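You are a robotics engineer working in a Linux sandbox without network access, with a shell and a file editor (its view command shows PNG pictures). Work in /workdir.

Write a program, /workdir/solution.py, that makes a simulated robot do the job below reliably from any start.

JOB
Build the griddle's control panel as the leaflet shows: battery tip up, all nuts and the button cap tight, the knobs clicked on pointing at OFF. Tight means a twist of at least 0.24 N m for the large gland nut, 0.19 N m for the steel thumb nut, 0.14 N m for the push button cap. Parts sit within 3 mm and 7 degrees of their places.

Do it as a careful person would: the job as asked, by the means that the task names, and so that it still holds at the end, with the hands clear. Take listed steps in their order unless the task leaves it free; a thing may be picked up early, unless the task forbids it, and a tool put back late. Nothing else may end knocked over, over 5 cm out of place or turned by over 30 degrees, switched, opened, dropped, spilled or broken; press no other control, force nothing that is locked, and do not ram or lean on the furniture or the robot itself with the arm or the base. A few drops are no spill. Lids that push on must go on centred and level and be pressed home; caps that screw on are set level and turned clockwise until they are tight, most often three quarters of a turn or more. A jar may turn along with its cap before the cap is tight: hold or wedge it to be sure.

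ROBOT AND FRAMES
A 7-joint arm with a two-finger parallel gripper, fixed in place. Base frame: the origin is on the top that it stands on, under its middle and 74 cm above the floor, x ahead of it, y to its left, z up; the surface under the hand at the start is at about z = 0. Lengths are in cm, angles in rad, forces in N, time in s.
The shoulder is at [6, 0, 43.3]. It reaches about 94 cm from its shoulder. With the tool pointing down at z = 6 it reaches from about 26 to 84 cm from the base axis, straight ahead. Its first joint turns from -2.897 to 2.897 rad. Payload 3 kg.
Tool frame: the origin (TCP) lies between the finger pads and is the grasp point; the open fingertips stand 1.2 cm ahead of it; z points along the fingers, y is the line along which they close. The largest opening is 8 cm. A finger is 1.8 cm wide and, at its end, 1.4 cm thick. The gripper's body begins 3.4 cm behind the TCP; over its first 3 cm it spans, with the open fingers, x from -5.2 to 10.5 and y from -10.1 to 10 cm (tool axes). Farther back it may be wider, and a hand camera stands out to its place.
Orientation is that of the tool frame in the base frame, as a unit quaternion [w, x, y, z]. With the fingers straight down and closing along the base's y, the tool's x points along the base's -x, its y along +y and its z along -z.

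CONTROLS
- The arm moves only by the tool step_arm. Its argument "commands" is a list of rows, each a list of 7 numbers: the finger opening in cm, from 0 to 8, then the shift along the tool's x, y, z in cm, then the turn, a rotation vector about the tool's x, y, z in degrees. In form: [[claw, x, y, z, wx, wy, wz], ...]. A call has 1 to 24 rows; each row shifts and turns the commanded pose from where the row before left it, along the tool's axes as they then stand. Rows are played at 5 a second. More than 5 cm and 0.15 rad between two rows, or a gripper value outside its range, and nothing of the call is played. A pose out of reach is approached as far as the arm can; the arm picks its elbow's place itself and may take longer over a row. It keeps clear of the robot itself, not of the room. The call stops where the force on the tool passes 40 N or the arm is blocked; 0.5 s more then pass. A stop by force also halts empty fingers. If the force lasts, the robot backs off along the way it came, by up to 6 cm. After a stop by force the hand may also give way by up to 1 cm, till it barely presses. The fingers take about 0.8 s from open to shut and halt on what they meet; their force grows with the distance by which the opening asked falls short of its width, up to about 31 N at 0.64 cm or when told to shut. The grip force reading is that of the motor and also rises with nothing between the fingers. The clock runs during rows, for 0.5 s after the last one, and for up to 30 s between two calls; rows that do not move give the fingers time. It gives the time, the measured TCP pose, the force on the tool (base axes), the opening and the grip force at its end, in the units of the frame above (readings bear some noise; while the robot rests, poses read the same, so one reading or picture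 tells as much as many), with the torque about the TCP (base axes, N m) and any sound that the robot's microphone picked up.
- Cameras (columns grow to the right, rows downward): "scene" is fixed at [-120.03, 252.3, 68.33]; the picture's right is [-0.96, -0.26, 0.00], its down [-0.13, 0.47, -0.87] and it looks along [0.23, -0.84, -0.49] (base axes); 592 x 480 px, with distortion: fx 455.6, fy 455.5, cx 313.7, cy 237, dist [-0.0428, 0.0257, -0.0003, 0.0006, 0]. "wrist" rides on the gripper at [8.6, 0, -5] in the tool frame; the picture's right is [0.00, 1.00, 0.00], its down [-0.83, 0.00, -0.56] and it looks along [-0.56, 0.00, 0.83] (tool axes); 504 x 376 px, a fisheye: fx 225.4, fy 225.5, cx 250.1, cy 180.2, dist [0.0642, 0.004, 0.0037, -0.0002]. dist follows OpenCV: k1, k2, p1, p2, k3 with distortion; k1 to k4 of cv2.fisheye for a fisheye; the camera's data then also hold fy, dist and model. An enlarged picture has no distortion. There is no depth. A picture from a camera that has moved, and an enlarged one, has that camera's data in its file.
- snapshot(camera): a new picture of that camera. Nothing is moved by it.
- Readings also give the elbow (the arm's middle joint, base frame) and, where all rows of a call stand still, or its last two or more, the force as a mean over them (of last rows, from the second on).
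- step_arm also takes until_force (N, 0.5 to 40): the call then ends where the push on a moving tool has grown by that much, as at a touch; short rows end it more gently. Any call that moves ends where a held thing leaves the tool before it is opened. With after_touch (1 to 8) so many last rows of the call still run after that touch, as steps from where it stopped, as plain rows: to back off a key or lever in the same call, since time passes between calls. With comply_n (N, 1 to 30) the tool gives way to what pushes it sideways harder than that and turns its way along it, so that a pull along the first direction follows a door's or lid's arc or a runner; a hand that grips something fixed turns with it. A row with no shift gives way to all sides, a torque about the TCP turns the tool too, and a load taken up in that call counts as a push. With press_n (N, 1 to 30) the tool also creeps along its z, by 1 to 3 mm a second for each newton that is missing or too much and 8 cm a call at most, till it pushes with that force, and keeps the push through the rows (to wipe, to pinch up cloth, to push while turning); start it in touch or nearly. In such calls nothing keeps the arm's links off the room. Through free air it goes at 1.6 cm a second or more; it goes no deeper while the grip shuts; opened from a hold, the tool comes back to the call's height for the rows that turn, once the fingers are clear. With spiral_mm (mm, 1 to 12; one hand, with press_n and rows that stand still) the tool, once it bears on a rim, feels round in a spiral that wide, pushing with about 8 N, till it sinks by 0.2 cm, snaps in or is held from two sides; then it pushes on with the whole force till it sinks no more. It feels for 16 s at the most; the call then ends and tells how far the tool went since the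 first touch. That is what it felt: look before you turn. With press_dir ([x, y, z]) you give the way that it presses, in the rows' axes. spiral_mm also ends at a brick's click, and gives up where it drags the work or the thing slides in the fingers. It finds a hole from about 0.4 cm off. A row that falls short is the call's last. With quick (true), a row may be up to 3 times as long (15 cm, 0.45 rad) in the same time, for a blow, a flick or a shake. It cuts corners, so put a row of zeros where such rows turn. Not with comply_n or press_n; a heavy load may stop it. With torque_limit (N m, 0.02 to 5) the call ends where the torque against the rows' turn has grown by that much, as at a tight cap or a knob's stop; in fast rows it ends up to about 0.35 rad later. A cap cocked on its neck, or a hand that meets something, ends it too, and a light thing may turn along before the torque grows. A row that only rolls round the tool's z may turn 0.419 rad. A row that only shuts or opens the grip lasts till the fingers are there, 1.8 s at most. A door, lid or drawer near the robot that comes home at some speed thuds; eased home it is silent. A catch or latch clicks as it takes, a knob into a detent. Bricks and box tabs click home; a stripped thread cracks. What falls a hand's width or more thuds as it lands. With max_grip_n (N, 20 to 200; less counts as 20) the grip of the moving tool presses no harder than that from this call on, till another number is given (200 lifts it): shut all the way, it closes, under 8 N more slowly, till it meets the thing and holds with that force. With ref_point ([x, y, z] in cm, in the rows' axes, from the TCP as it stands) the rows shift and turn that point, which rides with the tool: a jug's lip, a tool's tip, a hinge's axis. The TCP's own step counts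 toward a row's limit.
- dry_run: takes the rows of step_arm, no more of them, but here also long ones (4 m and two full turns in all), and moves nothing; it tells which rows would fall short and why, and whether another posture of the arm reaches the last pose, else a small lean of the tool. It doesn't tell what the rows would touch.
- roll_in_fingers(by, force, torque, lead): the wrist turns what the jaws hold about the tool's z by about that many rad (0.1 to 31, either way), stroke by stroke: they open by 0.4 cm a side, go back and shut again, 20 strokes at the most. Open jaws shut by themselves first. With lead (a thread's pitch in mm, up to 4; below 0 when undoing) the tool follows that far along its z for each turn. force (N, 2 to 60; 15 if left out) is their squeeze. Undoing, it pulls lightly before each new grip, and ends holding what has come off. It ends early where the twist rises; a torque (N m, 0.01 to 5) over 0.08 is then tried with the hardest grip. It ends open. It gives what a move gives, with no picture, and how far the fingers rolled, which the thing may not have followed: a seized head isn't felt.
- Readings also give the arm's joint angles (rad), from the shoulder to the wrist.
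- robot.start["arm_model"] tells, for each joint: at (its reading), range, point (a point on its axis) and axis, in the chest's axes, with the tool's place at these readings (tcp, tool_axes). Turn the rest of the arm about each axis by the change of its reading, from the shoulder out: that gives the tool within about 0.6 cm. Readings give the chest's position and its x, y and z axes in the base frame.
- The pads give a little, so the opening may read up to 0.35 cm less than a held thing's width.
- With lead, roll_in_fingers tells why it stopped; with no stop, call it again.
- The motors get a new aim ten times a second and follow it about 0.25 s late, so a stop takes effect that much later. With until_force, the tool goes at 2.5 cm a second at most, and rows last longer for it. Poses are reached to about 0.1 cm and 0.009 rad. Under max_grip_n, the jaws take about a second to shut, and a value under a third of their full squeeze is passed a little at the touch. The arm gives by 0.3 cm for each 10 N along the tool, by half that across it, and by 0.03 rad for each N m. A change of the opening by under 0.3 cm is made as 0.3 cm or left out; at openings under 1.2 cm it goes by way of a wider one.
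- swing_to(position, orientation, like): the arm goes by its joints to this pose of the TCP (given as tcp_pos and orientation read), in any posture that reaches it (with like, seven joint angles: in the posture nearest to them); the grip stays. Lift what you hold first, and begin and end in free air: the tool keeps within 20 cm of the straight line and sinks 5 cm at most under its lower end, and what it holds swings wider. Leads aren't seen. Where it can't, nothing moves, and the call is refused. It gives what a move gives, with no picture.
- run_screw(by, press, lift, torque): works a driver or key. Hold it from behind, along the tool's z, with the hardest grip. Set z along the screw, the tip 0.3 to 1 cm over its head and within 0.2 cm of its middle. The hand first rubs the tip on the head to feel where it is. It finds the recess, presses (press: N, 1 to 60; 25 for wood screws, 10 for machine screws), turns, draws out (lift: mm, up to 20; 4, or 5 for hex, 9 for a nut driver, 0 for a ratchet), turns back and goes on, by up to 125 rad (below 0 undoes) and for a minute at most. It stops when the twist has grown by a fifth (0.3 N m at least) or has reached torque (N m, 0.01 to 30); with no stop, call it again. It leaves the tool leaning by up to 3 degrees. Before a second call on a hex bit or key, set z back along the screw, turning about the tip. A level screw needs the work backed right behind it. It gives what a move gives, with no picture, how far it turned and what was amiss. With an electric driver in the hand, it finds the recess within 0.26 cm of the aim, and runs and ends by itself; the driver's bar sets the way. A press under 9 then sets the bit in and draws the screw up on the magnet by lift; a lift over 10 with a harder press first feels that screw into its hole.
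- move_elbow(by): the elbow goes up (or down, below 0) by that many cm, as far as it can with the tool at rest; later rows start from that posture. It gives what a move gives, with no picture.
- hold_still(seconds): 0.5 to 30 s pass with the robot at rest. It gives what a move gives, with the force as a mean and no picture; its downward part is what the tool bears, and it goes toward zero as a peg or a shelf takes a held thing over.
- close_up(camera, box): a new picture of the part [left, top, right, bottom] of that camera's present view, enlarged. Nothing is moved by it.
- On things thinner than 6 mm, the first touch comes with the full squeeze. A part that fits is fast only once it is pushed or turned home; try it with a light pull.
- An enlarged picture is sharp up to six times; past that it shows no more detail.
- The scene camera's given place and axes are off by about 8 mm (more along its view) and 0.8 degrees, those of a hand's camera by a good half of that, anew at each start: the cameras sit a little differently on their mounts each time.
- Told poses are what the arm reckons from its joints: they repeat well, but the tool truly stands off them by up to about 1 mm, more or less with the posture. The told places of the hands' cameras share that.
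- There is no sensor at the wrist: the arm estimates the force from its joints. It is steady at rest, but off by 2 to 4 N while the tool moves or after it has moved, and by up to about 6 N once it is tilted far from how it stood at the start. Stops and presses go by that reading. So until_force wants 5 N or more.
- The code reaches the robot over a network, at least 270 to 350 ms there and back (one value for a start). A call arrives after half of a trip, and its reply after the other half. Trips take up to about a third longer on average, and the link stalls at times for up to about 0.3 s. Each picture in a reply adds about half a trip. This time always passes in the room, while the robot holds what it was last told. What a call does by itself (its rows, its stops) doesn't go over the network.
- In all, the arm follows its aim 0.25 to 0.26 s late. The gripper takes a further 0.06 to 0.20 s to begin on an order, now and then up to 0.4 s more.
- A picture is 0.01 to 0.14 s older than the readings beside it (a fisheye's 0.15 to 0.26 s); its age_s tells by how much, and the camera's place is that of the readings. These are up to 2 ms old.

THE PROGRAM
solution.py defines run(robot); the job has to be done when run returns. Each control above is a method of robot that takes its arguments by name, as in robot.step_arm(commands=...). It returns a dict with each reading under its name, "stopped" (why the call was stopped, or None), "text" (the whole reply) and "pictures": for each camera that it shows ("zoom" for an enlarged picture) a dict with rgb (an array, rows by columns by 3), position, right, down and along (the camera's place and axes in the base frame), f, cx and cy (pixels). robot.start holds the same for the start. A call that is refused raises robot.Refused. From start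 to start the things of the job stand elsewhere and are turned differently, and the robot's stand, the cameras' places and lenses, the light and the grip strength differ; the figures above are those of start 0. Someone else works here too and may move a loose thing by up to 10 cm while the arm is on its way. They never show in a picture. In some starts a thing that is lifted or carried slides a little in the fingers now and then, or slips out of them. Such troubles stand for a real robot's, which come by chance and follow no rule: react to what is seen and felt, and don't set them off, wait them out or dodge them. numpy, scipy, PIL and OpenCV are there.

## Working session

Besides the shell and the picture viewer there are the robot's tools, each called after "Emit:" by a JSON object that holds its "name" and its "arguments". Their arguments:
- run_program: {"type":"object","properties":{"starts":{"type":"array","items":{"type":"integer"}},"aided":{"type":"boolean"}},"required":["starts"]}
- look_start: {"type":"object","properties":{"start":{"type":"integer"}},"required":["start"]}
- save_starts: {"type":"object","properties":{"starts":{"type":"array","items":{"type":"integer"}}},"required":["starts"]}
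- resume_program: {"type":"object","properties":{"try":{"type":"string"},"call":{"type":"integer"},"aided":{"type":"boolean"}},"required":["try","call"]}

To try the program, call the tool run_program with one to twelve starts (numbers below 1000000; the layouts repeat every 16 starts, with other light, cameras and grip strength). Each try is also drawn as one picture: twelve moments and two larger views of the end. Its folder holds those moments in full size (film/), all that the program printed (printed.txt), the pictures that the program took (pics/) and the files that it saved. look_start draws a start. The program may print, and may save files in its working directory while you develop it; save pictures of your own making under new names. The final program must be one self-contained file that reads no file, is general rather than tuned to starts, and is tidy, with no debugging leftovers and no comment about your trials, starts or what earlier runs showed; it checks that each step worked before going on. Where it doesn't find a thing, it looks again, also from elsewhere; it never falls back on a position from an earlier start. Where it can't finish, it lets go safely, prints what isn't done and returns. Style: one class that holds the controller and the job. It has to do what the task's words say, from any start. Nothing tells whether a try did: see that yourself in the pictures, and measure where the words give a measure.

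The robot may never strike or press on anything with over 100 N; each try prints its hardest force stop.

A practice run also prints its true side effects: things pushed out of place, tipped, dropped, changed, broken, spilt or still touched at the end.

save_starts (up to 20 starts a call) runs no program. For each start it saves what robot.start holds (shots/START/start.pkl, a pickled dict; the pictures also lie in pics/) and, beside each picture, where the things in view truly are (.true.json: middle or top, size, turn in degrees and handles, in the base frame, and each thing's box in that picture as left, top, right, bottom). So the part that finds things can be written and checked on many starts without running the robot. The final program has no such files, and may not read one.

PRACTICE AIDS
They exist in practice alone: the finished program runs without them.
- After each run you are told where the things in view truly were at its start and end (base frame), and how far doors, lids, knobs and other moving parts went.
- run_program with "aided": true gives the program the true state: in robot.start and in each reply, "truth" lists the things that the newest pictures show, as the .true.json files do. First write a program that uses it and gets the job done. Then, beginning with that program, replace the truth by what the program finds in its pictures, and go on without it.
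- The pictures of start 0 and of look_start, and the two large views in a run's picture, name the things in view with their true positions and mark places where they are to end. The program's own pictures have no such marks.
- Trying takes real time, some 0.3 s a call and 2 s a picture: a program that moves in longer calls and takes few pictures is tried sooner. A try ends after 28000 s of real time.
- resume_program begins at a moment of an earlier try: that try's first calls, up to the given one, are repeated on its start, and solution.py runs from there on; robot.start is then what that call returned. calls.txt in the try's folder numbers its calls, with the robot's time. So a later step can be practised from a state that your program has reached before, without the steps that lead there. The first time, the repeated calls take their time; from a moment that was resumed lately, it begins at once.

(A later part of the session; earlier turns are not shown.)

```bash
cd /workdir; cat dev/lg.sh dev/sg.sh; grep -n "CHECKPOINT\|SLIP" runs/032_start103/log.txt | tail -16; dev/lg.sh 032_start103 545 612 | cut -c1-170
```

```text
#!/bin/bash
# lg.sh RUN from_pattern to_pattern
awk "/$2/,/${3:-ZZZZ}/" /workdir/runs/$1/log.txt | grep -v "^  #.*swing\|> look_at\|> go_to_turn\|< look_at\|< go_to" | sed -e "s/{'stops so far.*//" -e 's/STOP in \(row [0-9]*\).*{/STOP \1 {/' -e 's/STOP in \(row [0-9]*\): the \(.....\).*/STOP \1 \2/' -e "s/ cpu .*//" -e 's/ tilt 0.0//' -e 's/ step / /' | cut -c1-${4:-140}
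#!/bin/bash
# sg.sh RUN part-name [width] : the recovery of one part
awk "/CHECKPOINT.*dropped $2/,/STORY $2/" /workdir/runs/$1/log.txt | grep -v "swing\|REFUSED\|stock\|TRAY\|check_spot\|examine\|LIE\|vNone\| spot " | sed -e "s/ cpu [0-9.]*//" -e "s/array//g" -e "s/STOP in row \([0-9]*\).*/STOP \1/" -e "s/ Tz [-0-9.]*//" -e "s/ step / /" | cut -c1-${3:-130}
312:CHECKPOINT 194 before gland nut
423:CHECKPOINT 277 before battery
463:CHECKPOINT 298 before fascia
537:CHECKPOINT 341 before thumb nut
560:SLIP at [ 13.91 -20.93  13.14]
654:CHECKPOINT 413 before thumb nut
762:CHECKPOINT 495 before button cap
827:CHECKPOINT 534 before bezel
863:CHECKPOINT 553 before bezel
881:SLIP at [ 35.56 -20.44  15.06]
985:CHECKPOINT 625 before knob
1576:SLIP at [41.13 27.41 12.54]
2435:SLIP at [44.82 17.11 13.41]
3205:SLIP at [50.5  12.88 11.21]
3310:SLIP at [ 31.01 -19.29  22.59]
3482:SLIP at [41.07 -7.89 21.21]
     locate BEZEL v547 s0.70 25.89 -6.32 13.83 d 0.04 0.05 -0.03 yaw 60.2 tilt 0.4
     fit BEZEL v547 s0.70 25.89 -6.32 13.83 d 0.00 0.00 0.00 yaw 60.2 tilt 0.4
     locate station v548 s0.87 25.84 -6.44 0.00 d 0.00 0.01 0.00 yaw -0.0
< line_up 
> insert ('bezel', 0.0) 
  #549 t1164 2r c0.0 [-0.09 -0.08 4.13 -0d] > 25.78 -6.45 11.68 F 0 0 0.2 Tz -0.04 w4.21  
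  #550 t1168 until=7.0 16r c0.0 [-0.01 0.01 3.79 0d] > 25.74 -6.51 8.08 F 1 2 1.7 Tz 0.04 w4.21 STOP row 16 force
< insert True
  #551 t1170 1r c5.3 [0.00 0.00 0.00 0d] > 25.73 -6.51 8.08 F 1 1 0.8 Tz 0.05 w5.31  
  #552 t1171 2r c5.3 [0.01 -0.01 -4.00 0d] > 25.80 -6.48 12.16 F -0 0 0.4 Tz -0.12 w5.31  
> finish ('bezel', 0.0)
     locate station v553 s0.85 25.81 -6.40 -0.03 d -0.03 0.04 -0.43 yaw -0.0
< finish True
< try_step True
CHECKPOINT 553 before bezel
> try_step ('bezel', 7.2) 
     locate TRAY v556 s0.85 10.29 -31.81 -0.00 d -0.03 0.04 -0.00 yaw -135.0
   stock: bezel [  6.8 -38.9   0.4]; knob [ 17.9 -33.2   0.4]; knob [ 15.5 -42.2   0.4]
> take ('bezel', array([  6.8 , -38.88,   0.4 ])) ('bezel', 7.2)
     locate BEZEL v559 s0.69 6.84 -38.86 0.40 d 0.04 0.02 0.00 yaw -0.0
  #560 t1186 until=7.0 15r c5.3 [-0.00 0.07 7.11 -0d] > 6.83 -38.73 4.15 F 0 1 -0.2 Tz -0.14 w5.31  
  #561 t1188 until=7.0 6r c5.3 [-0.03 0.04 1.80 0d] > 6.91 -38.79 2.26 F 2 1 0.1 Tz -0.06 w5.31  
  #562 t1190 1r c0.0 [0.00 0.00 0.00 0d] > 6.89 -38.76 2.27 F 2 1 -0.7 Tz 0.03 w4.30  
  #563 t1192 5r c0.0 [-0.02 -0.02 -9.68 0d] > 6.88 -38.73 11.95 F 1 1 -0.5 Tz -0.10 w3.23 STOP row 5 held 
< take True
> line_up ('bezel', 7.2)
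< line_up None
> put_down
SLIP at [ 35.56 -20.44  15.06]
  #565 t1204 1r c5.3 [0.00 0.00 0.00 0d] > 35.50 -20.39 15.02 F 0 1 -0.3 Tz -0.08 w5.29  
> try_step ('bezel', 7.2) 
     locate TRAY v567 s0.86 10.30 -31.84 -0.00 d 0.01 -0.03 -0.00 yaw -135.1
   stock: knob [ 17.9 -33.3   0.4]; knob [ 15.5 -42.2   0.4]
> check_spot  bezel 
     SUSPECTS bezel 569 [[25.0, -11.7, 3.4], [26.4, -10.2, 3.3], [30.6, -8.1, 8.7]]
> examine bezel 
     LIE bezel [571] [25.01, -11.69, 3.36]
     lie BEZEL v571 s0.30 26.53 -12.26 6.10 d 2.01 -1.05 2.45 yaw 135.0 tilt 112.5
< examine False
> examine bezel 
     LIE bezel [573, 575] [26.42, -10.22, 3.28]
     lie BEZEL v573 s0.22 25.99 -11.63 3.41 d -0.93 -0.92 0.40 yaw 135.0 tilt 69.4
< examine False
> examine bezel 
     LIE bezel [577, 579] [30.58, -8.07, 8.68]
     lie BEZEL v577 s0.29 30.07 -7.85 7.92 d -1.03 0.71 -0.99 yaw -45.0 tilt 108.1
< examine False
< check_spot False
> check_spot  bezel 
     SUSPECTS bezel 581 [[26.9, -31.1, 1.8], [31.1, -8.8, 3.4], [22.6, -17.4, 3.3], [25.4, -11.3, 3.3]]
> examine bezel 
     LIE bezel [583, 585] [26.89, -31.14, 1.79]
     lie BEZEL v583 s0.26 26.06 -30.64 2.37 d -1.36 -0.03 0.61 yaw -137.0 tilt 87.1
< examine False
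> examine bezel 
     LIE bezel [587, 589] [31.06, -8.83, 3.39]
     lie BEZEL v587 s0.32 29.62 -8.09 5.56 d -0.90 0.23 2.16 yaw 138.2 tilt 90.3
< examine False
> examine bezel 
     LIE bezel [591, 593] [22.65, -17.43, 3.29]
     lie BEZEL v591 s0.26 22.91 -18.05 5.57 d -0.29 -0.11 2.29 yaw 138.7 tilt 89.5
< examine False
< check_spot False
> check_spot  bezel 
     spot BEZEL v596 s0.62 18.06 -33.36 0.40 d 0.00 0.00 0.00 yaw 0.0
     SUSPECTS bezel 596 [[25.0, -30.4, 2.1], [22.5, -18.4, 3.3], [25.7, -7.6, 8.7], [24.4, -13.6, 7.6]]
> examine bezel 
     LIE bezel [598, 600] [25.02, -30.42, 2.11]
     lie BEZEL v598 s0.18 24.53 -29.42 2.17 d -1.06 0.51 0.09 yaw -138.2 tilt 87.5
< examine False
> examine bezel 
     LIE bezel [602, 604] [22.48, -18.44, 3.26]
     lie BEZEL v602 s0.24 22.27 -16.90 4.16 d 0.33 1.01 0.88 yaw 137.4 tilt 91.4
< examine False
> examine bezel 
     LIE bezel [606, 608] [25.71, -7.61, 8.71]
     lie BEZEL v606 s0.59 25.82 -6.51 5.98 d 0.10 1.09 -1.98 yaw -36.4 tilt 0.8
< examine True
< check_spot True
> take ('bezel', array([25.81, -6.52,  5.98])) ('bezel', 7.2)
     locate BEZEL v611 s0.59 25.75 -6.45 5.98 d -0.06 0.06 0.00 yaw -0.0
  #612 t1358 until=7.0 4r c5.3 [-0.10 0.09 1.96 -0d] > 25.71 -6.43 9.97 F 0 0 0.9 Tz -0.06 w5.29  
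  #1142 t2545 until=7.0 15r c4.6 [-0.07 0.00 7.37 -0d] > 50.52 17.09 3.80 F 0 -0 -0.5 Tz -0.13 w4.62  
  #1143 t2547 until=7.0 6r c4.6 [-0.05 -0.02 1.76 0d] > 50.55 17.14 2.08 F 0 -1 0.7 Tz -0.11 w4.62  
  #1144 t2549 1r c0.0 [0.00 0.00 0.00 0d] > 50.55 17.13 2.08 F -0 -0 0.7 Tz -0.10 w3.48  
  #1145 t2551 6r c0.0 [0.00 -0.01 -9.86 -0d] > 50.56 17.15 11.91 F 1 0 -1.8 Tz -0.17 w3.48  
< take True
> line_up ('knob', 0.0)
   REFUSED swing_to  it found no way there; nothing moved
     locate KNOB v1149 s0.55 25.77 -6.56 13.57 d -0.00 -0.05 0.05 yaw -134.3 tilt 0.1
     fit KNOB v1149 s0.56 25.80 -6.55 13.60 d 0.03 0.01 0.03 yaw -134.3 tilt 0.2
     locate station v1150 s0.19 25.80 -6.50 -0.00 d 0.00 -0.02 0.00 yaw 0.0
> check_panel
   REFUSED swing_to  it found no way there; nothing moved
     locate station v1153 s0.72 25.86 -6.49 -0.00 d 0.06 -0.00 -0.00 yaw -134.3
< check_panel True
   REFUSED swing_to  it found no way there; nothing moved
     locate KNOB v1157 s0.58 25.84 -6.52 13.47 d -0.01 0.00 -0.03 yaw -134.4 tilt 0.1
     fit KNOB v1157 s0.58 25.84 -6.52 13.47 d 0.00 -0.00 0.00 yaw -134.4 tilt 0.1
     locate station v1158 s0.20 25.86 -6.52 -0.00 d 0.00 -0.03 0.00 yaw 0.0
> check_panel
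   REFUSED swing_to  it found no way there; nothing moved
     locate station v1161 s0.72 25.80 -6.45 -0.00 d -0.06 0.04 0.00 yaw -134.3
< check_panel True
   REFUSED swing_to  it found no way there; nothing moved
     locate KNOB v1165 s0.55 25.78 -6.41 13.48 d 0.01 -0.00 0.01 yaw -134.3 tilt 0.1
     fit KNOB v1165 s0.55 25.78 -6.41 13.48 d -0.00 0.00 0.00 yaw -134.3 tilt 0.2
     locate station v1166 s0.19 25.80 -6.40 -0.00 d 0.01 0.05 0.00 yaw 0.0
> check_panel
   REFUSED swing_to  it found no way there; nothing moved
     locate station v1169 s0.74 25.80 -6.51 -0.00 d 0.01 -0.05 0.00 yaw -134.3
< check_panel True
   REFUSED swing_to  it found no way there; nothing moved
     locate KNOB v1173 s0.57 25.70 -6.51 13.44 d -0.04 -0.01 -0.02 yaw -134.4 tilt 0.3
     fit KNOB v1173 s0.56 25.72 -6.51 13.45 d 0.02 0.01 0.01 yaw -134.4 tilt 0.3
     locate station v1174 s0.19 25.77 -6.51 -0.00 d -0.04 0.00 0.00 yaw 0.0
> check_panel
   REFUSED swing_to  it found no way there; nothing moved
     locate station v1177 s0.73 25.84 -6.45 -0.00 d 0.03 0.05 -0.00 yaw -134.3
< check_panel True
< line_up None
> put_down
  #1180 t2630 until=7.0 16r c0.0 [0.03 0.01 7.53 0d] > 40.56 28.30 3.62 F 1 0 -0.5 Tz -0.16 w3.43  
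  #1181 t2635 until=6.0 22r c0.0 [0.05 -0.02 2.18 -0d] > 40.58 28.23 1.71 F 0 -0 -0.5 Tz -0.07 w3.43 STOP row 21 force
  #1182 t2636 1r c0.0 [-0.00 0.00 -0.15 0d] > 40.55 28.24 1.87 F 0 0 -1.2 Tz -0.13 w3.43  
  #1183 t2637 1r c4.6 [0.00 0.00 0.00 0d] > 40.56 28.25 1.87 F 0 0 -1.2 Tz -0.06 w4.63  
  #1184 t2639 5r c4.6 [0.04 0.01 -9.28 0d] > 40.44 28.31 11.16 F 1 0 0.8 Tz 0.07 w4.63  
< put_down True
< try_step False
> try_step ('knob', 0.0) 
     locate TRAY v1187 s0.85 10.26 -31.79 -0.00 d -0.07 0.04 -0.00 yaw -135.1
   stock: 
> check_spot  knob 
     spot KNOB v1190 s0.89 40.52 28.24 0.00 d 0.00 0.00 0.00 yaw 0.0
> examine knob 
     LIE knob [1192, 1194] [40.52, 28.24, 1.4]
     lie KNOB v1192 s0.62 40.58 28.43 0.05 d 0.06 0.05 0.04 yaw -119.8 tilt 5.7
< examine True
< check_spot True
> check_spot  knob 
     spot KNOB v1196 s0.89 40.53 28.22 0.00 d 0.00 0.00 0.00 yaw 0.0
     SUSPECTS knob 1196 [[62.1, 9.8, 2.6], [51.6, 25.7, 2.0], [39.8, 15.8, 1.8], [46.1, 22.3, 1.8]]
> examine knob 
     LIE knob [1198, 1200] [62.14, 9.81, 2.62]
     lie KNOB v1198 s0.19 62.89 8.24 1.99 d 0.44 -0.57 0.31 yaw 97.9 tilt 47.8
< examine False
> examine knob 
     LIE knob [1202, 1204] [51.57, 25.65, 1.98]
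     lie KNOB v1202 s0.18 50.56 25.17 0.68 d -0.94 -0.36 0.10 yaw -0.2 tilt 5.6
< examine False
> examine knob 
     LIE knob [1206, 1208] [39.8, 15.77, 1.82]
     lie KNOB v1206 s0.06 42.06 16.26 2.51 d 1.56 1.32 -0.19 yaw -49.1 tilt 129.0
< examine False
< check_spot False
> check_spot  knob 
     spot KNOB v1210 s0.63 40.47 28.25 0.00 d 0.00 0.00 0.00 yaw 0.0
     SUSPECTS knob 1210 [[53.2, 24.6, 1.8], [38.2, 16.0, 2.0], [40.8, 7.0, 2.7]]
> examine knob 
     LIE knob [1212, 1214] [53.18, 24.62, 1.79]
     lie KNOB v1212 s0.10 50.80 24.51 2.87 d -1.68 0.63 0.12 yaw -130.9 tilt 133.4
< examine False
> examine knob 
     LIE knob [1216, 1218] [38.15, 16.0, 2.04]
     lie KNOB v1216 s0.09 39.58 14.11 2.90 d 0.19 -1.53 0.30 yaw -13.0 tilt 113.5
< examine False
> examine knob 
     LIE knob [1220, 1222] [40.81, 7.03, 2.74]
< examine False
< check_spot False
> check_spot  knob 
     spot KNOB v1224 s0.83 40.62 28.27 -0.00 d 0.00 0.00 0.00 yaw -0.0
     spot KNOB v1224 s0.63 40.53 27.54 -0.00 d 0.00 0.00 0.00 yaw -0.0
     SUSPECTS knob 1224 [[38.4, 14.5, 2.2], [51.1, 25.1, 2.1], [58.1, 16.5, 2.8]]
> examine knob 
     LIE knob [1226, 1228] [38.44, 14.48, 2.24]
     lie KNOB v1226 s0.10 37.52 12.48 3.48 d -1.03 -1.50 -0.06 yaw -60.1 tilt 158.6
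< examine False
> examine knob 
     LIE knob [1230, 1232] [51.09, 25.09, 2.12]
     lie KNOB v1230 s0.14 50.88 25.97 0.83 d -0.36 0.49 0.05 yaw -119.7 tilt 17.1
< examine False
> examine knob 
     LIE knob [1234, 1236] [58.12, 16.46, 2.8]
< examine False
< check_spot False
> check_spot  knob 
     SUSPECTS knob 1239 [[7.8, -38.8, 2.5], [19.3, -19.2, 2.9], [7.5, -11.7, 2.3]]
> examine knob 
     LIE knob [1241, 1243] [7.78, -38.83, 2.54]
     lie KNOB v1241 s0.13 7.92 -40.44 2.09 d -0.38 -0.58 0.34 yaw 115.3 tilt 55.4
< examine False
> examine knob 
     LIE knob [1245, 1247] [19.28, -19.18, 2.94]
     lie KNOB v1245 s0.27 21.11 -19.06 5.41 d 0.79 1.05 2.52 yaw 139.1 tilt 87.9
< examine False
> examine knob 
< examine False
< check_spot False
> check_spot  knob 
     spot KNOB v1250 s0.68 40.46 28.28 0.00 d 0.00 0.00 0.00 yaw 0.0
     SUSPECTS knob 1250 [[52.9, 24.8, 2.2], [39.5, 15.7, 2.5]]
> examine knob 
     LIE knob [1252, 1254] [52.95, 24.84, 2.17]
     lie KNOB v1252 s0.18 50.75 25.12 2.05 d -1.38 0.73 0.94 yaw 16.7 tilt 41.5
< examine False
> examine knob 
     LIE knob [1256, 1258] [39.53, 15.71, 2.5]
     lie KNOB v1256 s0.11 41.52 15.96 2.69 d 1.55 1.58 0.26 yaw 105.1 tilt 87.2
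< examine False
< check_spot False
> check_spot  knob 
     spot KNOB v1260 s0.75 40.54 28.30 -0.00 d 0.00 0.00 0.00 yaw -0.0
     spot KNOB v1260 s0.56 40.31 27.42 0.00 d 0.00 0.00 0.00 yaw -0.0
     SUSPECTS knob 1260 [[45.6, 22.1, 1.9], [38.1, 11.0, 2.1], [27.1, 1.7, 3.1], [33.5, 5.4, 2.9]]
> examine knob 
     LIE knob [1262, 1264] [45.63, 22.12, 1.91]
     lie KNOB v1262 s0.05 48.06 22.40 2.44 d 1.90 1.16 -0.42 yaw -49.1 tilt 132.9
< examine False
> examine knob 
     LIE knob [1266, 1268] [38.08, 11.03, 2.07]
     lie KNOB v1266 s0.12 37.06 12.07 0.63 d -0.81 1.03 -0.06 yaw 0.2 tilt 8.9
< examine False
> examine knob 
     LIE knob [1270, 1273] [27.09, 1.7, 3.14]
     lie KNOB v1270 s0.20 29.33 -0.64 3.54 d 1.32 -1.42 -0.13 yaw -38.5 tilt 112.1
< examine False
< check_spot False
> check_spot  knob 
     spot KNOB v1275 s0.46 59.03 5.26 0.40 d 0.00 0.00 0.00 yaw -0.0
> examine knob 
     LIE knob [1277, 1279] [59.03, 5.26, 1.8]
     lie KNOB v1277 s0.13 59.63 4.30 1.33 d -0.16 -0.47 0.59 yaw 147.3 tilt 40.7
< examine False
     SUSPECTS knob 1275 [[65.4, 12.8, 1.7], [54.9, 1.5, 2.4], [53.4, 24.5, 2.2], [59.0, 5.1, 1.6]]
> examine knob 
     LIE knob [1282, 1284] [65.36, 12.79, 1.7]
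< examine False
> examine knob 
     LIE knob [1286, 1288] [54.88, 1.49, 2.4]
     lie KNOB v1286 s0.14 54.49 -0.09 0.90 d -0.70 -1.08 -0.24 yaw 150.0 tilt 25.0
< examine False
> examine knob 
     LIE knob [1290, 1292] [53.44, 24.53, 2.18]
     lie KNOB v1290 s0.14 53.70 24.82 3.29 d -0.54 -0.76 0.63 yaw 51.3 tilt 109.9
< examine False
< check_spot False
> check_spot  knob 
     SUSPECTS knob 1294 [[58.5, 4.6, 1.6], [54.6, 0.7, 1.6], [52.4, -3.4, 2.1], [37.2, 3.8, 3.6]]
> examine knob 
     LIE knob [1296, 1298] [58.53, 4.62, 1.58]
     lie KNOB v1296 s0.13 59.42 4.08 1.57 d -0.02 0.03 0.89 yaw 147.2 tilt 49.6
< examine False
> examine knob 
     LIE knob [1300, 1302] [54.63, 0.68, 1.61]
< examine False
> examine knob 
     LIE knob [1304, 1306] [52.38, -3.42, 2.09]
< examine False
< check_spot False
> check_spot  knob 
< check_spot False
> check_spot  knob 
     SUSPECTS knob 1308 [[30.4, -7.9, 3.2], [26.4, -32.5, 2.6], [21.3, -17.5, 3.0], [29.4, -8.5, 8.9]]
> examine knob 
     LIE knob [1310, 1312] [30.36, -7.86, 3.18]
     lie KNOB v1310 s0.23 29.46 -9.63 6.09 d -1.78 -0.80 3.41 yaw 128.5 tilt 69.1
< examine False
> examine knob 
     LIE knob [1314, 1317] [26.45, -32.48, 2.65]
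     lie KNOB v1314 s0.15 24.96 -33.03 1.19 d -1.46 -0.65 -0.06 yaw 0.1 tilt 4.3
< examine False
> examine knob 
     LIE knob [1320, 1322] [21.34, -17.52, 2.98]
     lie KNOB v1320 s0.19 20.82 -16.10 5.60 d 0.51 0.62 3.13 yaw -38.6 tilt 68.7
< examine False
< check_spot False
> check_spot  knob 
   REFUSED swing_to  it found no way there; nothing moved
   REFUSED swing_to  it found no way there; nothing moved
   REFUSED swing_to  it found no way there; nothing moved
   REFUSED swing_to  it found no way there; nothing moved
   REFUSED swing_to  it found no way there; nothing moved
   REFUSED swing_to  it found no way there; nothing moved
   REFUSED swing_to  it found no way there; nothing moved
   REFUSED swing_to  it found no way there; nothing moved
   REFUSED swing_to  it found no way there; nothing moved
   REFUSED swing_to  it found no way there; nothing moved
   REFUSED swing_to  it found no way there; nothing moved
   REFUSED swing_to  it found no way there; nothing moved
   REFUSED swing_to  it found no way there; nothing moved
   REFUSED swing_to  it found no way there; nothing moved
   REFUSED swing_to  it found no way there; nothing moved
< truncated lines 316-381 >
...3 25.84 -6.46 -0.00 d -0.02 0.01 0.00 yaw -134.2
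< check_panel True
   REFUSED swing_to  it found no way there; nothing moved
   REFUSED swing_to  it found no way there; nothing moved
     locate KNOB v1365 s0.53 25.87 -6.44 13.54 d 0.02 -0.02 -0.02 yaw -133.9 tilt 0.2
     fit KNOB v1365 s0.54 25.87 -6.44 13.53 d 0.00 -0.00 -0.00 yaw -133.9 tilt 0.2
     locate station v1366 s0.19 25.83 -6.45 -0.00 d -0.01 0.00 0.00 yaw -0.0
> check_panel
   REFUSED swing_to  it found no way there; nothing moved
   REFUSED swing_to  it found no way there; nothing moved
     locate station v1370 s0.72 25.81 -6.50 -0.00 d -0.03 -0.04 0.00 yaw -134.2
< check_panel True
   REFUSED swing_to  it found no way there; nothing moved
   REFUSED swing_to  it found no way there; nothing moved
     locate KNOB v1375 s0.57 25.83 -6.62 13.45 d 0.05 -0.04 -0.06 yaw -133.9 tilt 0.4
     fit KNOB v1375 s0.57 25.83 -6.62 13.44 d -0.00 -0.00 -0.01 yaw -133.9 tilt 0.5
     locate station v1376 s0.19 25.80 -6.46 -0.00 d -0.01 0.04 0.00 yaw -0.0
> check_panel
   REFUSED swing_to  it found no way there; nothing moved
   REFUSED swing_to  it found no way there; nothing moved
     locate station v1380 s0.72 25.80 -6.53 -0.00 d -0.02 -0.03 0.00 yaw -134.2
< check_panel True
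< line_up None
> put_down
  #1383 t3124 until=7.0 15r c0.0 [0.11 -0.00 7.48 -0d] > 40.40 28.35 3.65 F 1 0 0.6 Tz -0.06 w3.49  
  #1384 t3129 until=6.0 22r c0.0 [-0.00 -0.01 2.18 0d] > 40.45 28.36 1.67 F 1 0 0.4 Tz -0.16 w3.49 STOP row 22 force
  #1385 t3130 1r c0.0 [-0.00 -0.00 -0.15 0d] > 40.43 28.35 1.80 F 1 0 -0.8 Tz -0.20 w3.49  
  #1386 t3131 1r c4.6 [0.00 0.00 0.00 0d] > 40.44 28.35 1.80 F 1 0 -0.4 Tz -0.21 w4.59  
  #1387 t3133 5r c4.6 [-0.13 -0.02 -9.34 0d] > 40.35 28.31 11.15 F 1 0 -1.3 Tz 0.00 w4.59  
< put_down True
< try_step False
> try_step ('knob', 0.0) 
     locate TRAY v1390 s0.89 10.32 -31.73 -0.00 d 0.06 0.06 -0.00 yaw -135.1
   stock: knob [ 21.3 -15.6   6.3]
> check_spot  knob 
     spot KNOB v1393 s0.92 40.59 28.30 0.00 d 0.00 0.00 0.00 yaw 0.0
> examine knob 
     LIE knob [1395, 1397] [40.59, 28.3, 1.4]
     lie KNOB v1395 s0.71 40.55 28.42 0.10 d -0.04 0.11 0.10 yaw -0.1 tilt 0.3
< examine True
< check_spot True
> take ('knob', array([ 21.33, -15.63,   6.34])) ('knob', 0.0)
     locate KNOB v1401 s0.05 21.31 -15.66 6.47 d -0.02 -0.02 0.14 yaw -127.2 tilt 107.9
< take False
< try_step False
> try_step ('knob', 0.0) 
     locate TRAY v1403 s0.88 10.24 -31.77 -0.00 d -0.08 -0.04 -0.00 yaw -135.1
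   stock: knob [40.6 28.4  0. ]
> check_spot  knob 
     SUSPECTS knob 1405 [[25.3, -12.6, 2.9], [24.4, -11.1, 8.4], [21.0, -17.1, 2.9], [28.3, -9.4, 8.6]]
> examine knob 
     LIE knob [1407, 1409] [25.32, -12.62, 2.91]
     lie KNOB v1407 s0.27 26.37 -15.54 5.60 d 0.06 -1.95 2.56 yaw -42.4 tilt 95.3
< examine False
> examine knob 
     LIE knob [1411, 1413] [24.36, -11.12, 8.42]
     lie KNOB v1411 s0.20 22.49 -9.86 8.52 d -0.57 1.78 -0.00 yaw -160.6 tilt 94.3
< examine False
> examine knob 
     LIE knob [1415, 1418] [20.96, -17.08, 2.94]
     lie KNOB v1415 s0.13 20.29 -17.76 5.43 d 0.29 -1.09 1.55 yaw 163.7 tilt 131.9
< examine False
< check_spot False
> check_spot  knob 
     SUSPECTS knob 1420 [[25.7, -12.1, 3.0], [30.0, -7.7, 3.1], [7.6, -37.8, 2.7], [21.4, -16.4, 2.8]]
> examine knob 
     LIE knob [1422, 1424] [25.69, -12.13, 3.01]
     lie KNOB v1422 s0.18 24.20 -12.63 5.72 d -0.79 -1.20 1.72 yaw 130.9 tilt 134.9
< examine False
> examine knob 
     LIE knob [1426, 1428] [30.04, -7.68, 3.13]
     lie KNOB v1426 s0.07 31.40 -9.03 4.41 d 0.34 -0.39 1.23 yaw -42.1 tilt 91.8
< examine False
> examine knob 
     LIE knob [1430, 1432] [7.56, -37.78, 2.67]
< examine False
< check_spot False
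> check_spot  knob 
     SUSPECTS knob 1434 [[27.6, -10.3, 3.2], [20.8, -17.3, 3.1], [27.8, -10.5, 8.6], [9.7, -17.7, 2.6]]
> examine knob 
     LIE knob [1436, 1438] [27.64, -10.35, 3.18]
     lie KNOB v1436 s0.43 28.38 -13.55 5.14 d -0.26 -2.23 1.86 yaw -42.4 tilt 94.2
< examine True
< check_spot True
> take ('knob', array([40.55, 28.41,  0.  ])) ('knob', 0.0)
     locate KNOB v1441 s0.63 40.47 28.37 0.00 d -0.08 -0.04 0.00 yaw -95.0
  #1442 t3293 until=7.0 16r c4.6 [-0.07 0.07 7.81 -0d] > 40.49 28.39 3.29 F 0 1 0.2 Tz -0.24 w4.59  
  #1443 t3295 until=7.0 6r c4.6 [-0.09 0.08 1.64 -0d] > 40.36 28.27 1.62 F 1 0 0.8 Tz -0.07 w4.59  
  #1444 t3297 1r c0.0 [0.00 0.00 0.00 0d] > 40.35 28.27 1.63 F 1 0 0.8 Tz -0.08 w3.51  
  #1445 t3299 6r c0.0 [0.03 -0.06 -10.32 0d] > 40.40 28.29 11.97 F 1 1 -1.8 Tz -0.10 w3.51  
< take True
> line_up ('knob', 0.0)
   REFUSED swing_to  it found no way there; nothing moved
  #1446 t3302 swin  > 44.75 17.09 13.35 F 1 1 -1.3 Tz -0.10 w0.00 STOP  thing left the tool; the commanded pose is now the  {'heard': 'thud'
SLIP at [44.82 17.11 13.41]
  #1447 t3303 1r c4.6 [0.00 0.00 0.00 0d] > 44.65 17.25 13.35 F 2 -0 -0.5 Tz -0.16 w4.62  
> try_step ('knob', 0.0) 
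     locate TRAY v1450 s0.86 10.26 -31.80 -0.00 d 0.02 -0.03 -0.00 yaw -135.0
   stock: knob [ 28.4 -13.6   5.1]
> check_spot  knob 
     spot KNOB v1453 s0.73 45.14 18.52 0.40 d 0.00 0.00 0.00 yaw 0.0
> examine knob 
     LIE knob [1455, 1457] [45.14, 18.52, 1.8]
     lie KNOB v1455 s0.69 45.04 18.53 0.49 d -0.11 -0.01 0.09 yaw -0.0 tilt 0.6
< examine True
< check_spot True
> take ('knob', array([ 28.38, -13.55,   5.14])) ('knob', 0.0)
     locate KNOB v1460 s0.07 28.40 -13.70 5.25 d 0.02 -0.15 0.10 yaw 46.0 tilt 94.2
< take False
< try_step False
> try_step ('knob', 0.0) 
     locate TRAY v1462 s0.87 10.31 -31.83 -0.00 d 0.05 -0.03 -0.00 yaw -135.0
   stock: knob [45.  18.5  0.4]
> check_spot  knob 
     SUSPECTS knob 1464 [[30.2, -7.8, 3.1], [24.9, -11.4, 8.4], [23.6, -14.5, 3.1], [29.5, -6.5, 8.9]]
> examine knob 
     LIE knob [1466, 1469] [30.15, -7.75, 3.12]
< examine False
> examine knob 
     LIE knob [1471, 1473] [24.91, -11.39, 8.43]
     lie KNOB v1471 s0.19 25.25 -13.81 6.13 d -0.39 -1.37 -2.89 yaw -51.8 tilt 114.9
< examine False
> examine knob 
     LIE knob [1475, 1477] [23.57, -14.48, 3.06]
     lie KNOB v1475 s0.24 20.94 -14.95 4.05 d -1.68 -1.40 0.54 yaw 142.0 tilt 108.9
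< examine False
< check_spot False
> check_spot  knob 
     SUSPECTS knob 1479 [[24.8, -11.4, 2.9], [30.3, -7.1, 8.4], [30.8, -8.2, 3.2], [36.9, 10.3, 2.1]]
> examine knob 
     LIE knob [1481] [24.78, -11.4, 2.89]
     lie KNOB v1481 s-0.12 26.19 -11.03 4.63 d 1.89 1.35 0.85 yaw -114.5 tilt 129.1
< examine False
> examine knob 
     LIE knob [1483, 1485] [30.34, -7.07, 8.44]
     lie KNOB v1483 s0.22 30.49 -8.49 8.07 d -0.67 -0.39 -0.85 yaw -51.3 tilt 110.0
< examine False
> examine knob 
     LIE knob [1487, 1489] [30.76, -8.18, 3.22]
     lie KNOB v1487 s0.23 29.88 -9.81 5.66 d -1.89 -0.66 2.40 yaw -43.0 tilt 91.7
< examine False
< check_spot False
> check_spot  knob 
     SUSPECTS knob 1491 [[21.0, -17.4, 3.2], [30.0, -8.1, 3.3], [28.5, -9.4, 8.8]]
> examine knob 
     LIE knob [1493, 1495] [20.99, -17.39, 3.23]
     lie KNOB v1493 s0.19 20.52 -16.76 5.63 d 0.28 -0.05 1.44 yaw 130.9 tilt 133.8
< examine False
> examine knob 
     LIE knob [1497, 1499] [30.03, -8.11, 3.29]
     lie KNOB v1497 s0.21 28.44 -7.85 4.63 d -0.59 -0.71 1.41 yaw -45.7 tilt 87.6
< examine False
> examine knob 
     LIE knob [1501, 1503] [28.53, -9.41, 8.82]
     lie KNOB v1501 s0.20 27.80 -12.00 5.54 d -1.77 -1.66 -3.35 yaw -41.4 tilt 92.7
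< examine False
< check_spot False
> check_spot  knob 
     SUSPECTS knob 1505 [[7.8, -38.8, 2.6], [21.1, -19.0, 3.2], [12.7, -45.5, 2.1]]
> examine knob 
     LIE knob [1507, 1509] [7.84, -38.84, 2.59]
< examine False
> examine knob 
     LIE knob [1511, 1513] [21.11, -19.01, 3.18]
     lie KNOB v1511 s0.33 20.41 -16.74 4.91 d 0.25 1.34 2.16 yaw -37.7 tilt 71.8
< examine False
> examine knob 
     LIE knob [1515, 1517] [12.71, -45.47, 2.08]
< examine False
< check_spot False
> check_spot  knob 
     SUSPECTS knob 1519 [[29.4, -7.8, 8.5], [30.3, -7.8, 3.2], [26.3, -32.7, 2.7], [17.7, -19.1, 3.5]]
> examine knob 
     LIE knob [1521, 1523] [29.42, -7.84, 8.5]
     lie KNOB v1521 s0.22 25.18 -6.35 10.68 d -3.01 1.87 2.74 yaw 12.9 tilt 66.5
< examine False
> examine knob 
     LIE knob [1525, 1527] [30.26, -7.76, 3.22]
     lie KNOB v1525 s0.27 30.27 -8.93 5.86 d -0.83 -0.16 2.16 yaw -51.5 tilt 110.3
< examine False
> examine knob 
     LIE knob [1530, 1532] [26.27, -32.67, 2.71]
     lie KNOB v1530 s0.28 25.91 -35.55 3.32 d -1.17 -1.87 0.08 yaw -51.4 tilt 112.4
< examine False
< check_spot False
> check_spot  knob 
     SUSPECTS knob 1534 [[7.9, -39.1, 2.6], [23.3, -15.4, 3.0], [21.3, -17.7, 3.0], [7.6, -12.5, 2.2]]
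> examine knob 
     LIE knob [1536, 1538] [7.86, -39.15, 2.61]
     lie KNOB v1536 s0.15 6.25 -40.49 1.94 d -1.10 -0.47 0.30 yaw 49.2 tilt 46.3
< examine False
> examine knob 
     LIE knob [1540, 1542] [23.31, -15.44, 2.98]
     lie KNOB v1540 s0.35 24.58 -16.14 5.11 d 0.27 0.26 2.09 yaw -42.5 tilt 91.8
< examine False
> examine knob 
     LIE knob [1544, 1546] [21.34, -17.69, 3.01]
     lie KNOB v1544 s0.13 21.86 -17.31 4.90 d -0.47 1.25 1.41 yaw -38.3 tilt 110.1
< examine False
< check_spot False
> check_spot  knob 
< check_spot False
> check_spot  knob 
     spot KNOB v1548 s0.66 45.09 18.55 0.40 d 0.00 0.00 0.00 yaw 0.0
     SUSPECTS knob 1548 [[54.5, 0.6, 1.6], [62.3, 8.6, 2.7], [58.5, 4.6, 1.6], [43.2, 5.5, 2.1]]
> examine knob 
     LIE knob [1550, 1552] [54.49, 0.63, 1.63]
     lie KNOB v1550 s0.13 55.40 -0.43 1.85 d -0.03 -0.22 0.84 yaw 141.5 tilt 63.7
< examine False
> examine knob 
     LIE knob [1554, 1556] [62.25, 8.57, 2.66]
     lie KNOB v1554 s0.20 62.72 8.36 1.20 d 0.25 0.46 -0.26 yaw 89.4 tilt 30.3
< examine False
> examine knob 
     LIE knob [1558, 1560] [58.46, 4.62, 1.58]
     lie KNOB v1558 s0.14 60.12 5.06 2.67 d 0.46 -0.28 1.10 yaw -149.7 tilt 89.8
< examine False
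< check_spot False
> check_spot  knob 
   REFUSED swing_to  it found no way there; nothing moved
   REFUSED swing_to  it found no way there; nothing moved
   REFUSED swing_to  it found no way there; nothing moved
   REFUSED swing_to  it found no way there; nothing moved
   REFUSED swing_to  it found no way there; nothing moved
   REFUSED swing_to  it found no way there; nothing moved
   REFUSED swing_to  it found no way there; nothing moved
   REFUSED swing_to  it found no way there; nothing moved
   REFUSED swing_to  it found no way there; nothing moved
   REFUSED swing_to  it found no way there; nothing moved
   REFUSED swing_to  it found no way there; nothing moved
   REFUSED swing_to  it found no way there; nothing moved
   REFUSED swing_to  it found no way there; nothing moved
   REFUSED swing_to  it found no way there; nothing moved
   REFUSED swing_to  it found no way there; nothing moved
   REFUSED swing_to  it found no way there; nothing moved
   REFUSED swing_to  it found no way there; nothing moved
   REFUSED swing_to  it found no way there; nothing moved
   REFUSED swing_to  it found no way there; nothing moved
   REFUSED swing_to  it found no way there; nothing moved
   REFUSED swing_to  it found no way there; nothing moved
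   REFUSED swing_to  it found no way there; nothing moved
   REFUSED swing_to  it found no way there; nothing moved
   REFUSED swing_to  it found no way there; nothing moved
   REFUSED swing_to  it found no way there; nothing moved
   REFUSED swing_to  it found no way there; nothing moved
   REFUSED swing_to  it found no way there; nothing moved
   REFUSED swing_to  it found no way there; nothing moved
   REFUSED swing_to  it found no way there; nothing moved
   REFUSED swing_to  it found no way there; nothing moved
   REFUSED swing_to  it found no way there; nothing moved
   REFUSED swing_to  it found no way there; nothing moved
   REFUSED swing_to  it found no way there; nothing moved
   REFUSED swing_to  it found no way there; nothing moved
   REFUSED swing_to  it found no way there; nothing moved
   REFUSED swing_to  it found no way there; nothing moved
   REFUSED swing_to  it found no way there; nothing moved
   REFUSED swing_to  it found no way there; nothing moved
   REFUSED swing_to  it found no way there; nothing moved
   REFUSED swing_to  it found no way there; nothing moved
   REFUSED swing_to  it found no way there; nothing moved
   REFUSED swing_to  it found no way there; nothing moved
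   REFUSED swing_to  it found no way there; nothing moved
   REFUSED swing_to  it found no way there; nothing moved
   REFUSED swing_to  it found no way there; nothing moved
   REFUSED swing_to  it found no way there; nothing moved
   REFUSED swing_to  it found no way there; nothing moved
   REFUSED swing_to  it found no way there; nothing moved
   REFUSED swing_to  it found no way there; nothing moved
   REFUSED swing_to  it found no way there; nothing moved
   REFUSED swing_to  it found no way there; nothing moved
   REFUSED swing_to  it found no way there; nothing moved
   REFUSED swing_to  it found no way there; nothing moved
< check_spot False
> check_spot  knob 
     spot KNOB v1567 s0.68 45.13 18.44 0.40 d 0.00 0.00 0.00 yaw -0.0
     SUSPECTS knob 1567 [[41.8, 7.4, 2.0], [38.1, 11.1, 2.1], [36.6, 5.6, 2.9], [37.0, 3.5, 3.0]]
> examine knob 
     LIE knob [1569, 1571] [41.75, 7.38, 2.02]
< examine False
> examine knob 
     LIE knob [1573, 1575] [38.15, 11.14, 2.14]
     lie KNOB v1573 s0.10 37.42 11.89 3.05 d -1.06 0.32 -0.38 yaw 30.0 tilt 157.3
< examine False
> examine knob 
     LIE knob [1577, 1579] [36.59, 5.57, 2.9]
     lie KNOB v1577 s0.09 36.81 5.25 2.97 d -1.02 -0.99 0.06 yaw 30.9 tilt 90.0
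< examine False
< check_spot False
> check_spot  knob 
     SUSPECTS knob 1582 [[7.5, -39.4, 2.6], [11.5, -47.3, 2.3]]
> examine knob 
     LIE knob [1584, 1586] [7.54, -39.44, 2.62]
     lie KNOB v1584 s0.15 6.04 -37.56 1.45 d -0.95 1.56 0.08 yaw -29.9 tilt 26.9
< examine False
> examine knob 
     LIE knob [1588, 1590] [11.51, -47.27, 2.28]
     lie KNOB v1588 s0.09 12.02 -44.80 2.39 d 0.74 1.10 -0.04 yaw 98.6 tilt 96.1
< examine False
< check_spot False
> check_spot  knob 
     SUSPECTS knob 1592 [[2.9, -21.4, 2.0], [-5.5, -29.7, 2.4]]
> examine knob 
     LIE knob [1594, 1596] [2.86, -21.44, 2.03]
< examine False
> examine knob 
     LIE knob [1598, 1600] [-5.53, -29.7, 2.37]
< examine False
< check_spot False
> check_spot  knob 
     spot KNOB v1603 s0.72 44.84 18.51 0.40 d 0.00 0.00 0.00 yaw 0.0
     spot KNOB v1603 s0.63 45.62 18.48 0.40 d 0.00 0.00 0.00 yaw 0.0
     spot KNOB v1603 s0.49 58.94 5.22 0.40 d 0.00 0.00 0.00 yaw -0.0
     spot KNOB v1603 s0.46 54.58 1.14 0.40 d 0.00 0.00 0.00 yaw -0.0
> examine knob 
     LIE knob [1605, 1607] [58.94, 5.22, 1.8]
     lie KNOB v1605 s0.15 58.02 4.07 3.56 d 0.26 -0.73 1.14 yaw -154.8 tilt 116.3
< examine False
> examine knob 
     LIE knob [1609, 1611] [54.58, 1.14, 1.8]
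     lie KNOB v1609 s0.19 54.59 -0.29 2.05 d -0.59 -0.54 1.16 yaw 114.1 tilt 49.7
< examine False
     SUSPECTS knob 1603 [[66.0, 11.9, 1.8], [63.3, 14.6, 1.8], [57.8, 19.9, 1.8], [51.8, 25.8, 2.1]]
> examine knob 
```

View /workdir/runs/032_start103/film.png

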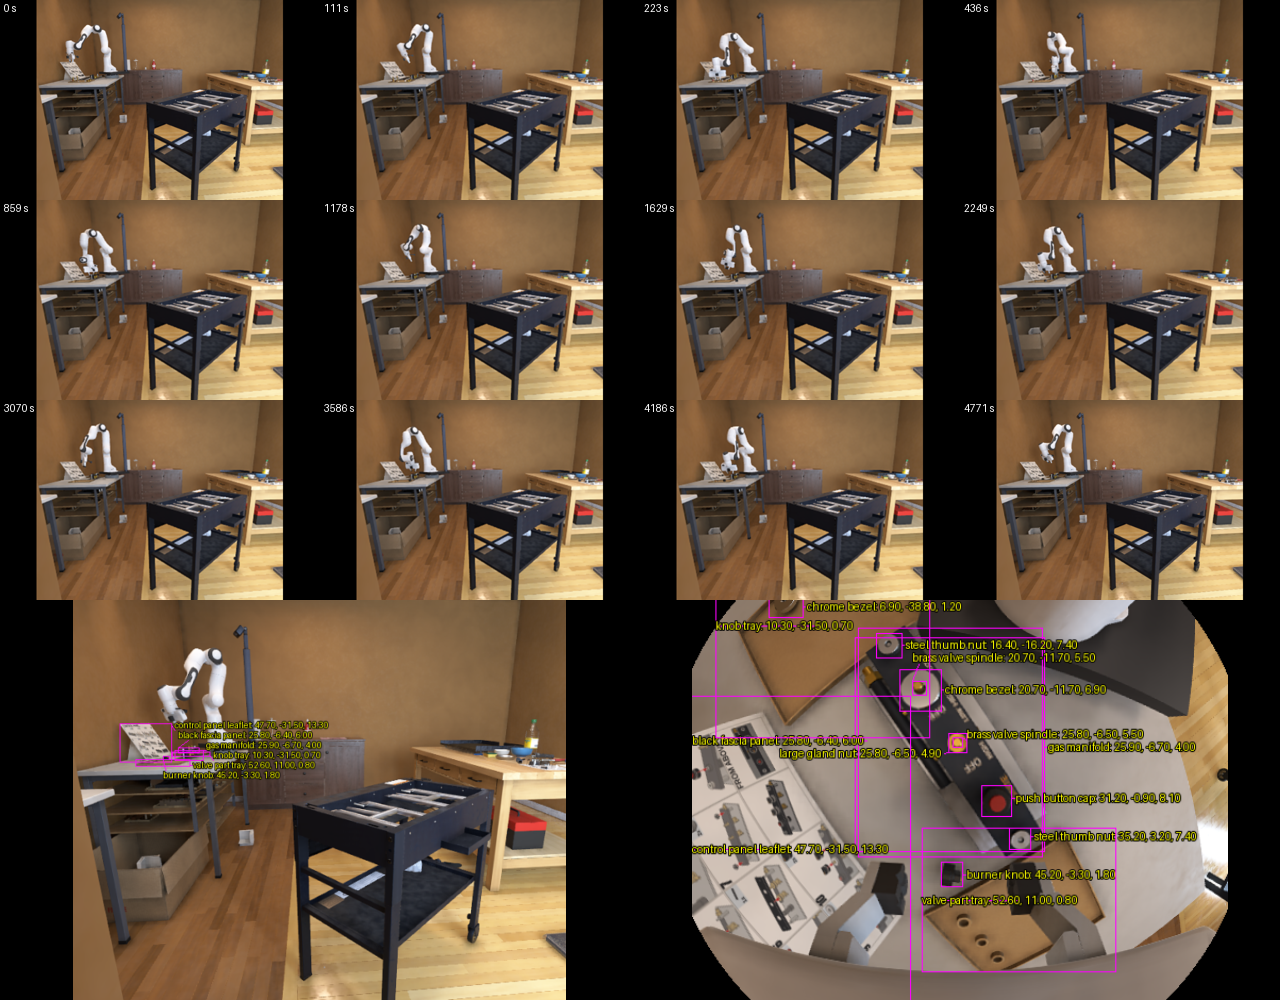

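```bash
cd /workdir; for s in 101 102; do awk '/CHECKPOINT.*before fascia/,/CHECKPOINT.*before thumb/' runs/032_start$s/log.txt | grep -v "swing\|REFUSED" | cut -c1-125 | head -24; echo; done; grep -h "STOP.*held\|left the" runs/032_start*/log.txt | grep -o " w[0-9.]* STOP" | sort | uniq -c | tr '\n' ' '; grep -h "left the tool" runs/032_start103/calls.txt | head -2 | cut -c1-300
```

```text
CHECKPOINT 259 before fascia
> try_step ('fascia', 0.0) 
> check_panel
     locate station v261 s0.70 32.15 -2.24 -0.00 d 0.08 -0.02 0.00 yaw -136.7 tilt 0.0
< check_panel True cpu 0.9 
> check_fascia 
     fit LEAFLET v264 s0.73 45.82 -19.46 0.00 d -0.00 -0.07 -0.00 yaw -135.8 tilt 0.0
     hunt FASCIA v263 s0.89 43.35 -12.65 0.00 d 0.29 -0.02 0.00 yaw -131.6 tilt 0.0
     locate FASCIA v263 s0.89 43.26 -12.58 0.00 d -0.09 0.07 0.00 yaw -132.3 tilt 0.0
< check_fascia True cpu 1.5 
> take ('fascia', array([ 43.26, -12.58,   0.  ])) ('fascia', 0.0)
> drag ('fascia', array([ 43.26, -12.58,   0.  ]))
     locate FASCIA v268 s0.89 43.28 -12.56 -0.00 d 0.02 0.01 -0.00 yaw -132.2 tilt 0.0
  #269 t596 step until=7.0 16r c5.8 [0.04 -0.03 7.83 -0d] > 40.70 -15.15 3.98 F 2 -1 3.4 Tz 0.05 w5.81  
  #270 t601 step until=6.0 22r c5.8 [-0.81 -0.06 2.00 -0d] > 40.71 -15.10 1.83 F 1 -1 4.2 Tz 0.12 w5.81  
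  #271 t602 step 1r c5.8 [0.06 0.00 -0.14 0d] > 40.68 -15.11 1.97 F 2 -1 2.5 Tz 0.10 w5.81  
  #272 t605 step until=12.0 11r c5.8 [-2.82 -1.22 -1.18 0d] > 39.21 -12.17 1.99 F 2 -4 17.8 Tz -0.04 w5.81  
  #273 t607 step 6r c5.8 [0.79 -0.01 -9.69 0d] > 36.94 -10.03 11.17 F 2 0 -0.6 Tz -0.01 w5.81  
< drag None cpu 24.2 
< take False cpu 24.3 
< try_step False cpu 26.7 
> try_step ('fascia', 0.0) 
> check_panel
     locate station v275 s0.70 32.13 -2.25 -0.00 d -0.02 -0.01 -0.00 yaw -136.6 tilt 0.0

CHECKPOINT 250 before fascia
> try_step ('fascia', 0.0) 
> check_panel
     locate station v252 s0.72 40.46 -23.49 -0.00 d 0.04 -0.00 0.00 yaw 178.2 tilt 0.0
< check_panel True cpu 0.8 
> check_fascia 
     fit LEAFLET v255 s0.62 36.32 -46.07 0.00 d 0.15 -0.05 0.00 yaw -179.5 tilt 0.0
     hunt FASCIA v254 s0.89 39.97 -39.20 0.00 d 0.17 0.02 -0.00 yaw 173.7 tilt 0.0
     locate FASCIA v254 s0.89 39.97 -39.20 0.00 d -0.01 0.00 -0.00 yaw 173.7 tilt 0.0
< check_fascia True cpu 1.2 
> take ('fascia', array([ 39.97, -39.2 ,   0.  ])) ('fascia', 0.0)
> drag ('fascia', array([ 39.97, -39.2 ,   0.  ]))
     locate FASCIA v258 s0.92 40.04 -39.27 -0.00 d 0.07 -0.07 -0.00 yaw 174.0 tilt 0.0
  #259 t562 step until=7.0 16r c5.8 [0.07 -0.09 7.81 -0d] > 36.58 -38.60 3.97 F 2 -1 0.4 Tz 0.11 w5.82  
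  #260 t567 step until=6.0 22r c5.8 [-0.81 0.09 2.02 -0d] > 36.57 -38.60 1.80 F 0 1 -0.3 Tz 0.27 w5.82  
  #261 t568 step 1r c5.8 [0.06 -0.00 -0.14 0d] > 36.57 -38.58 1.92 F 0 0 -0.3 Tz 0.23 w5.82  
  #262 t571 step until=12.0 11r c5.8 [-2.59 1.22 -1.09 0d] > 35.66 -35.62 2.00 F 1 -1 1.6 Tz 0.26 w5.82  
  #263 t573 step 6r c5.8 [0.78 -0.01 -9.65 0d] > 35.91 -32.56 11.09 F 0 -2 -1.0 Tz 0.17 w5.82  
< drag None cpu 19.7 
< take False cpu 19.8 
< try_step False cpu 21.8 
> try_step ('fascia', 0.0) 
> check_panel
     locate station v265 s0.70 40.41 -23.40 -0.00 d -0.05 0.08 0.00 yaw 178.1 tilt 0.0

     11  w0.00 STOP       1  w0.61 STOP       1  w0.81 STOP       1  w1.33 STOP       1  w2.18 STOP       1  w2.23 STOP       1  w3.23 STOP       3  w3.39 STOP       1  w3.43 STOP       1  w3.44 STOP       1  w3.46 STOP       1  w3.47 STOP       1  w4.24 STOP       1  w4.28 STOP       1  w5.57 STOP 
```

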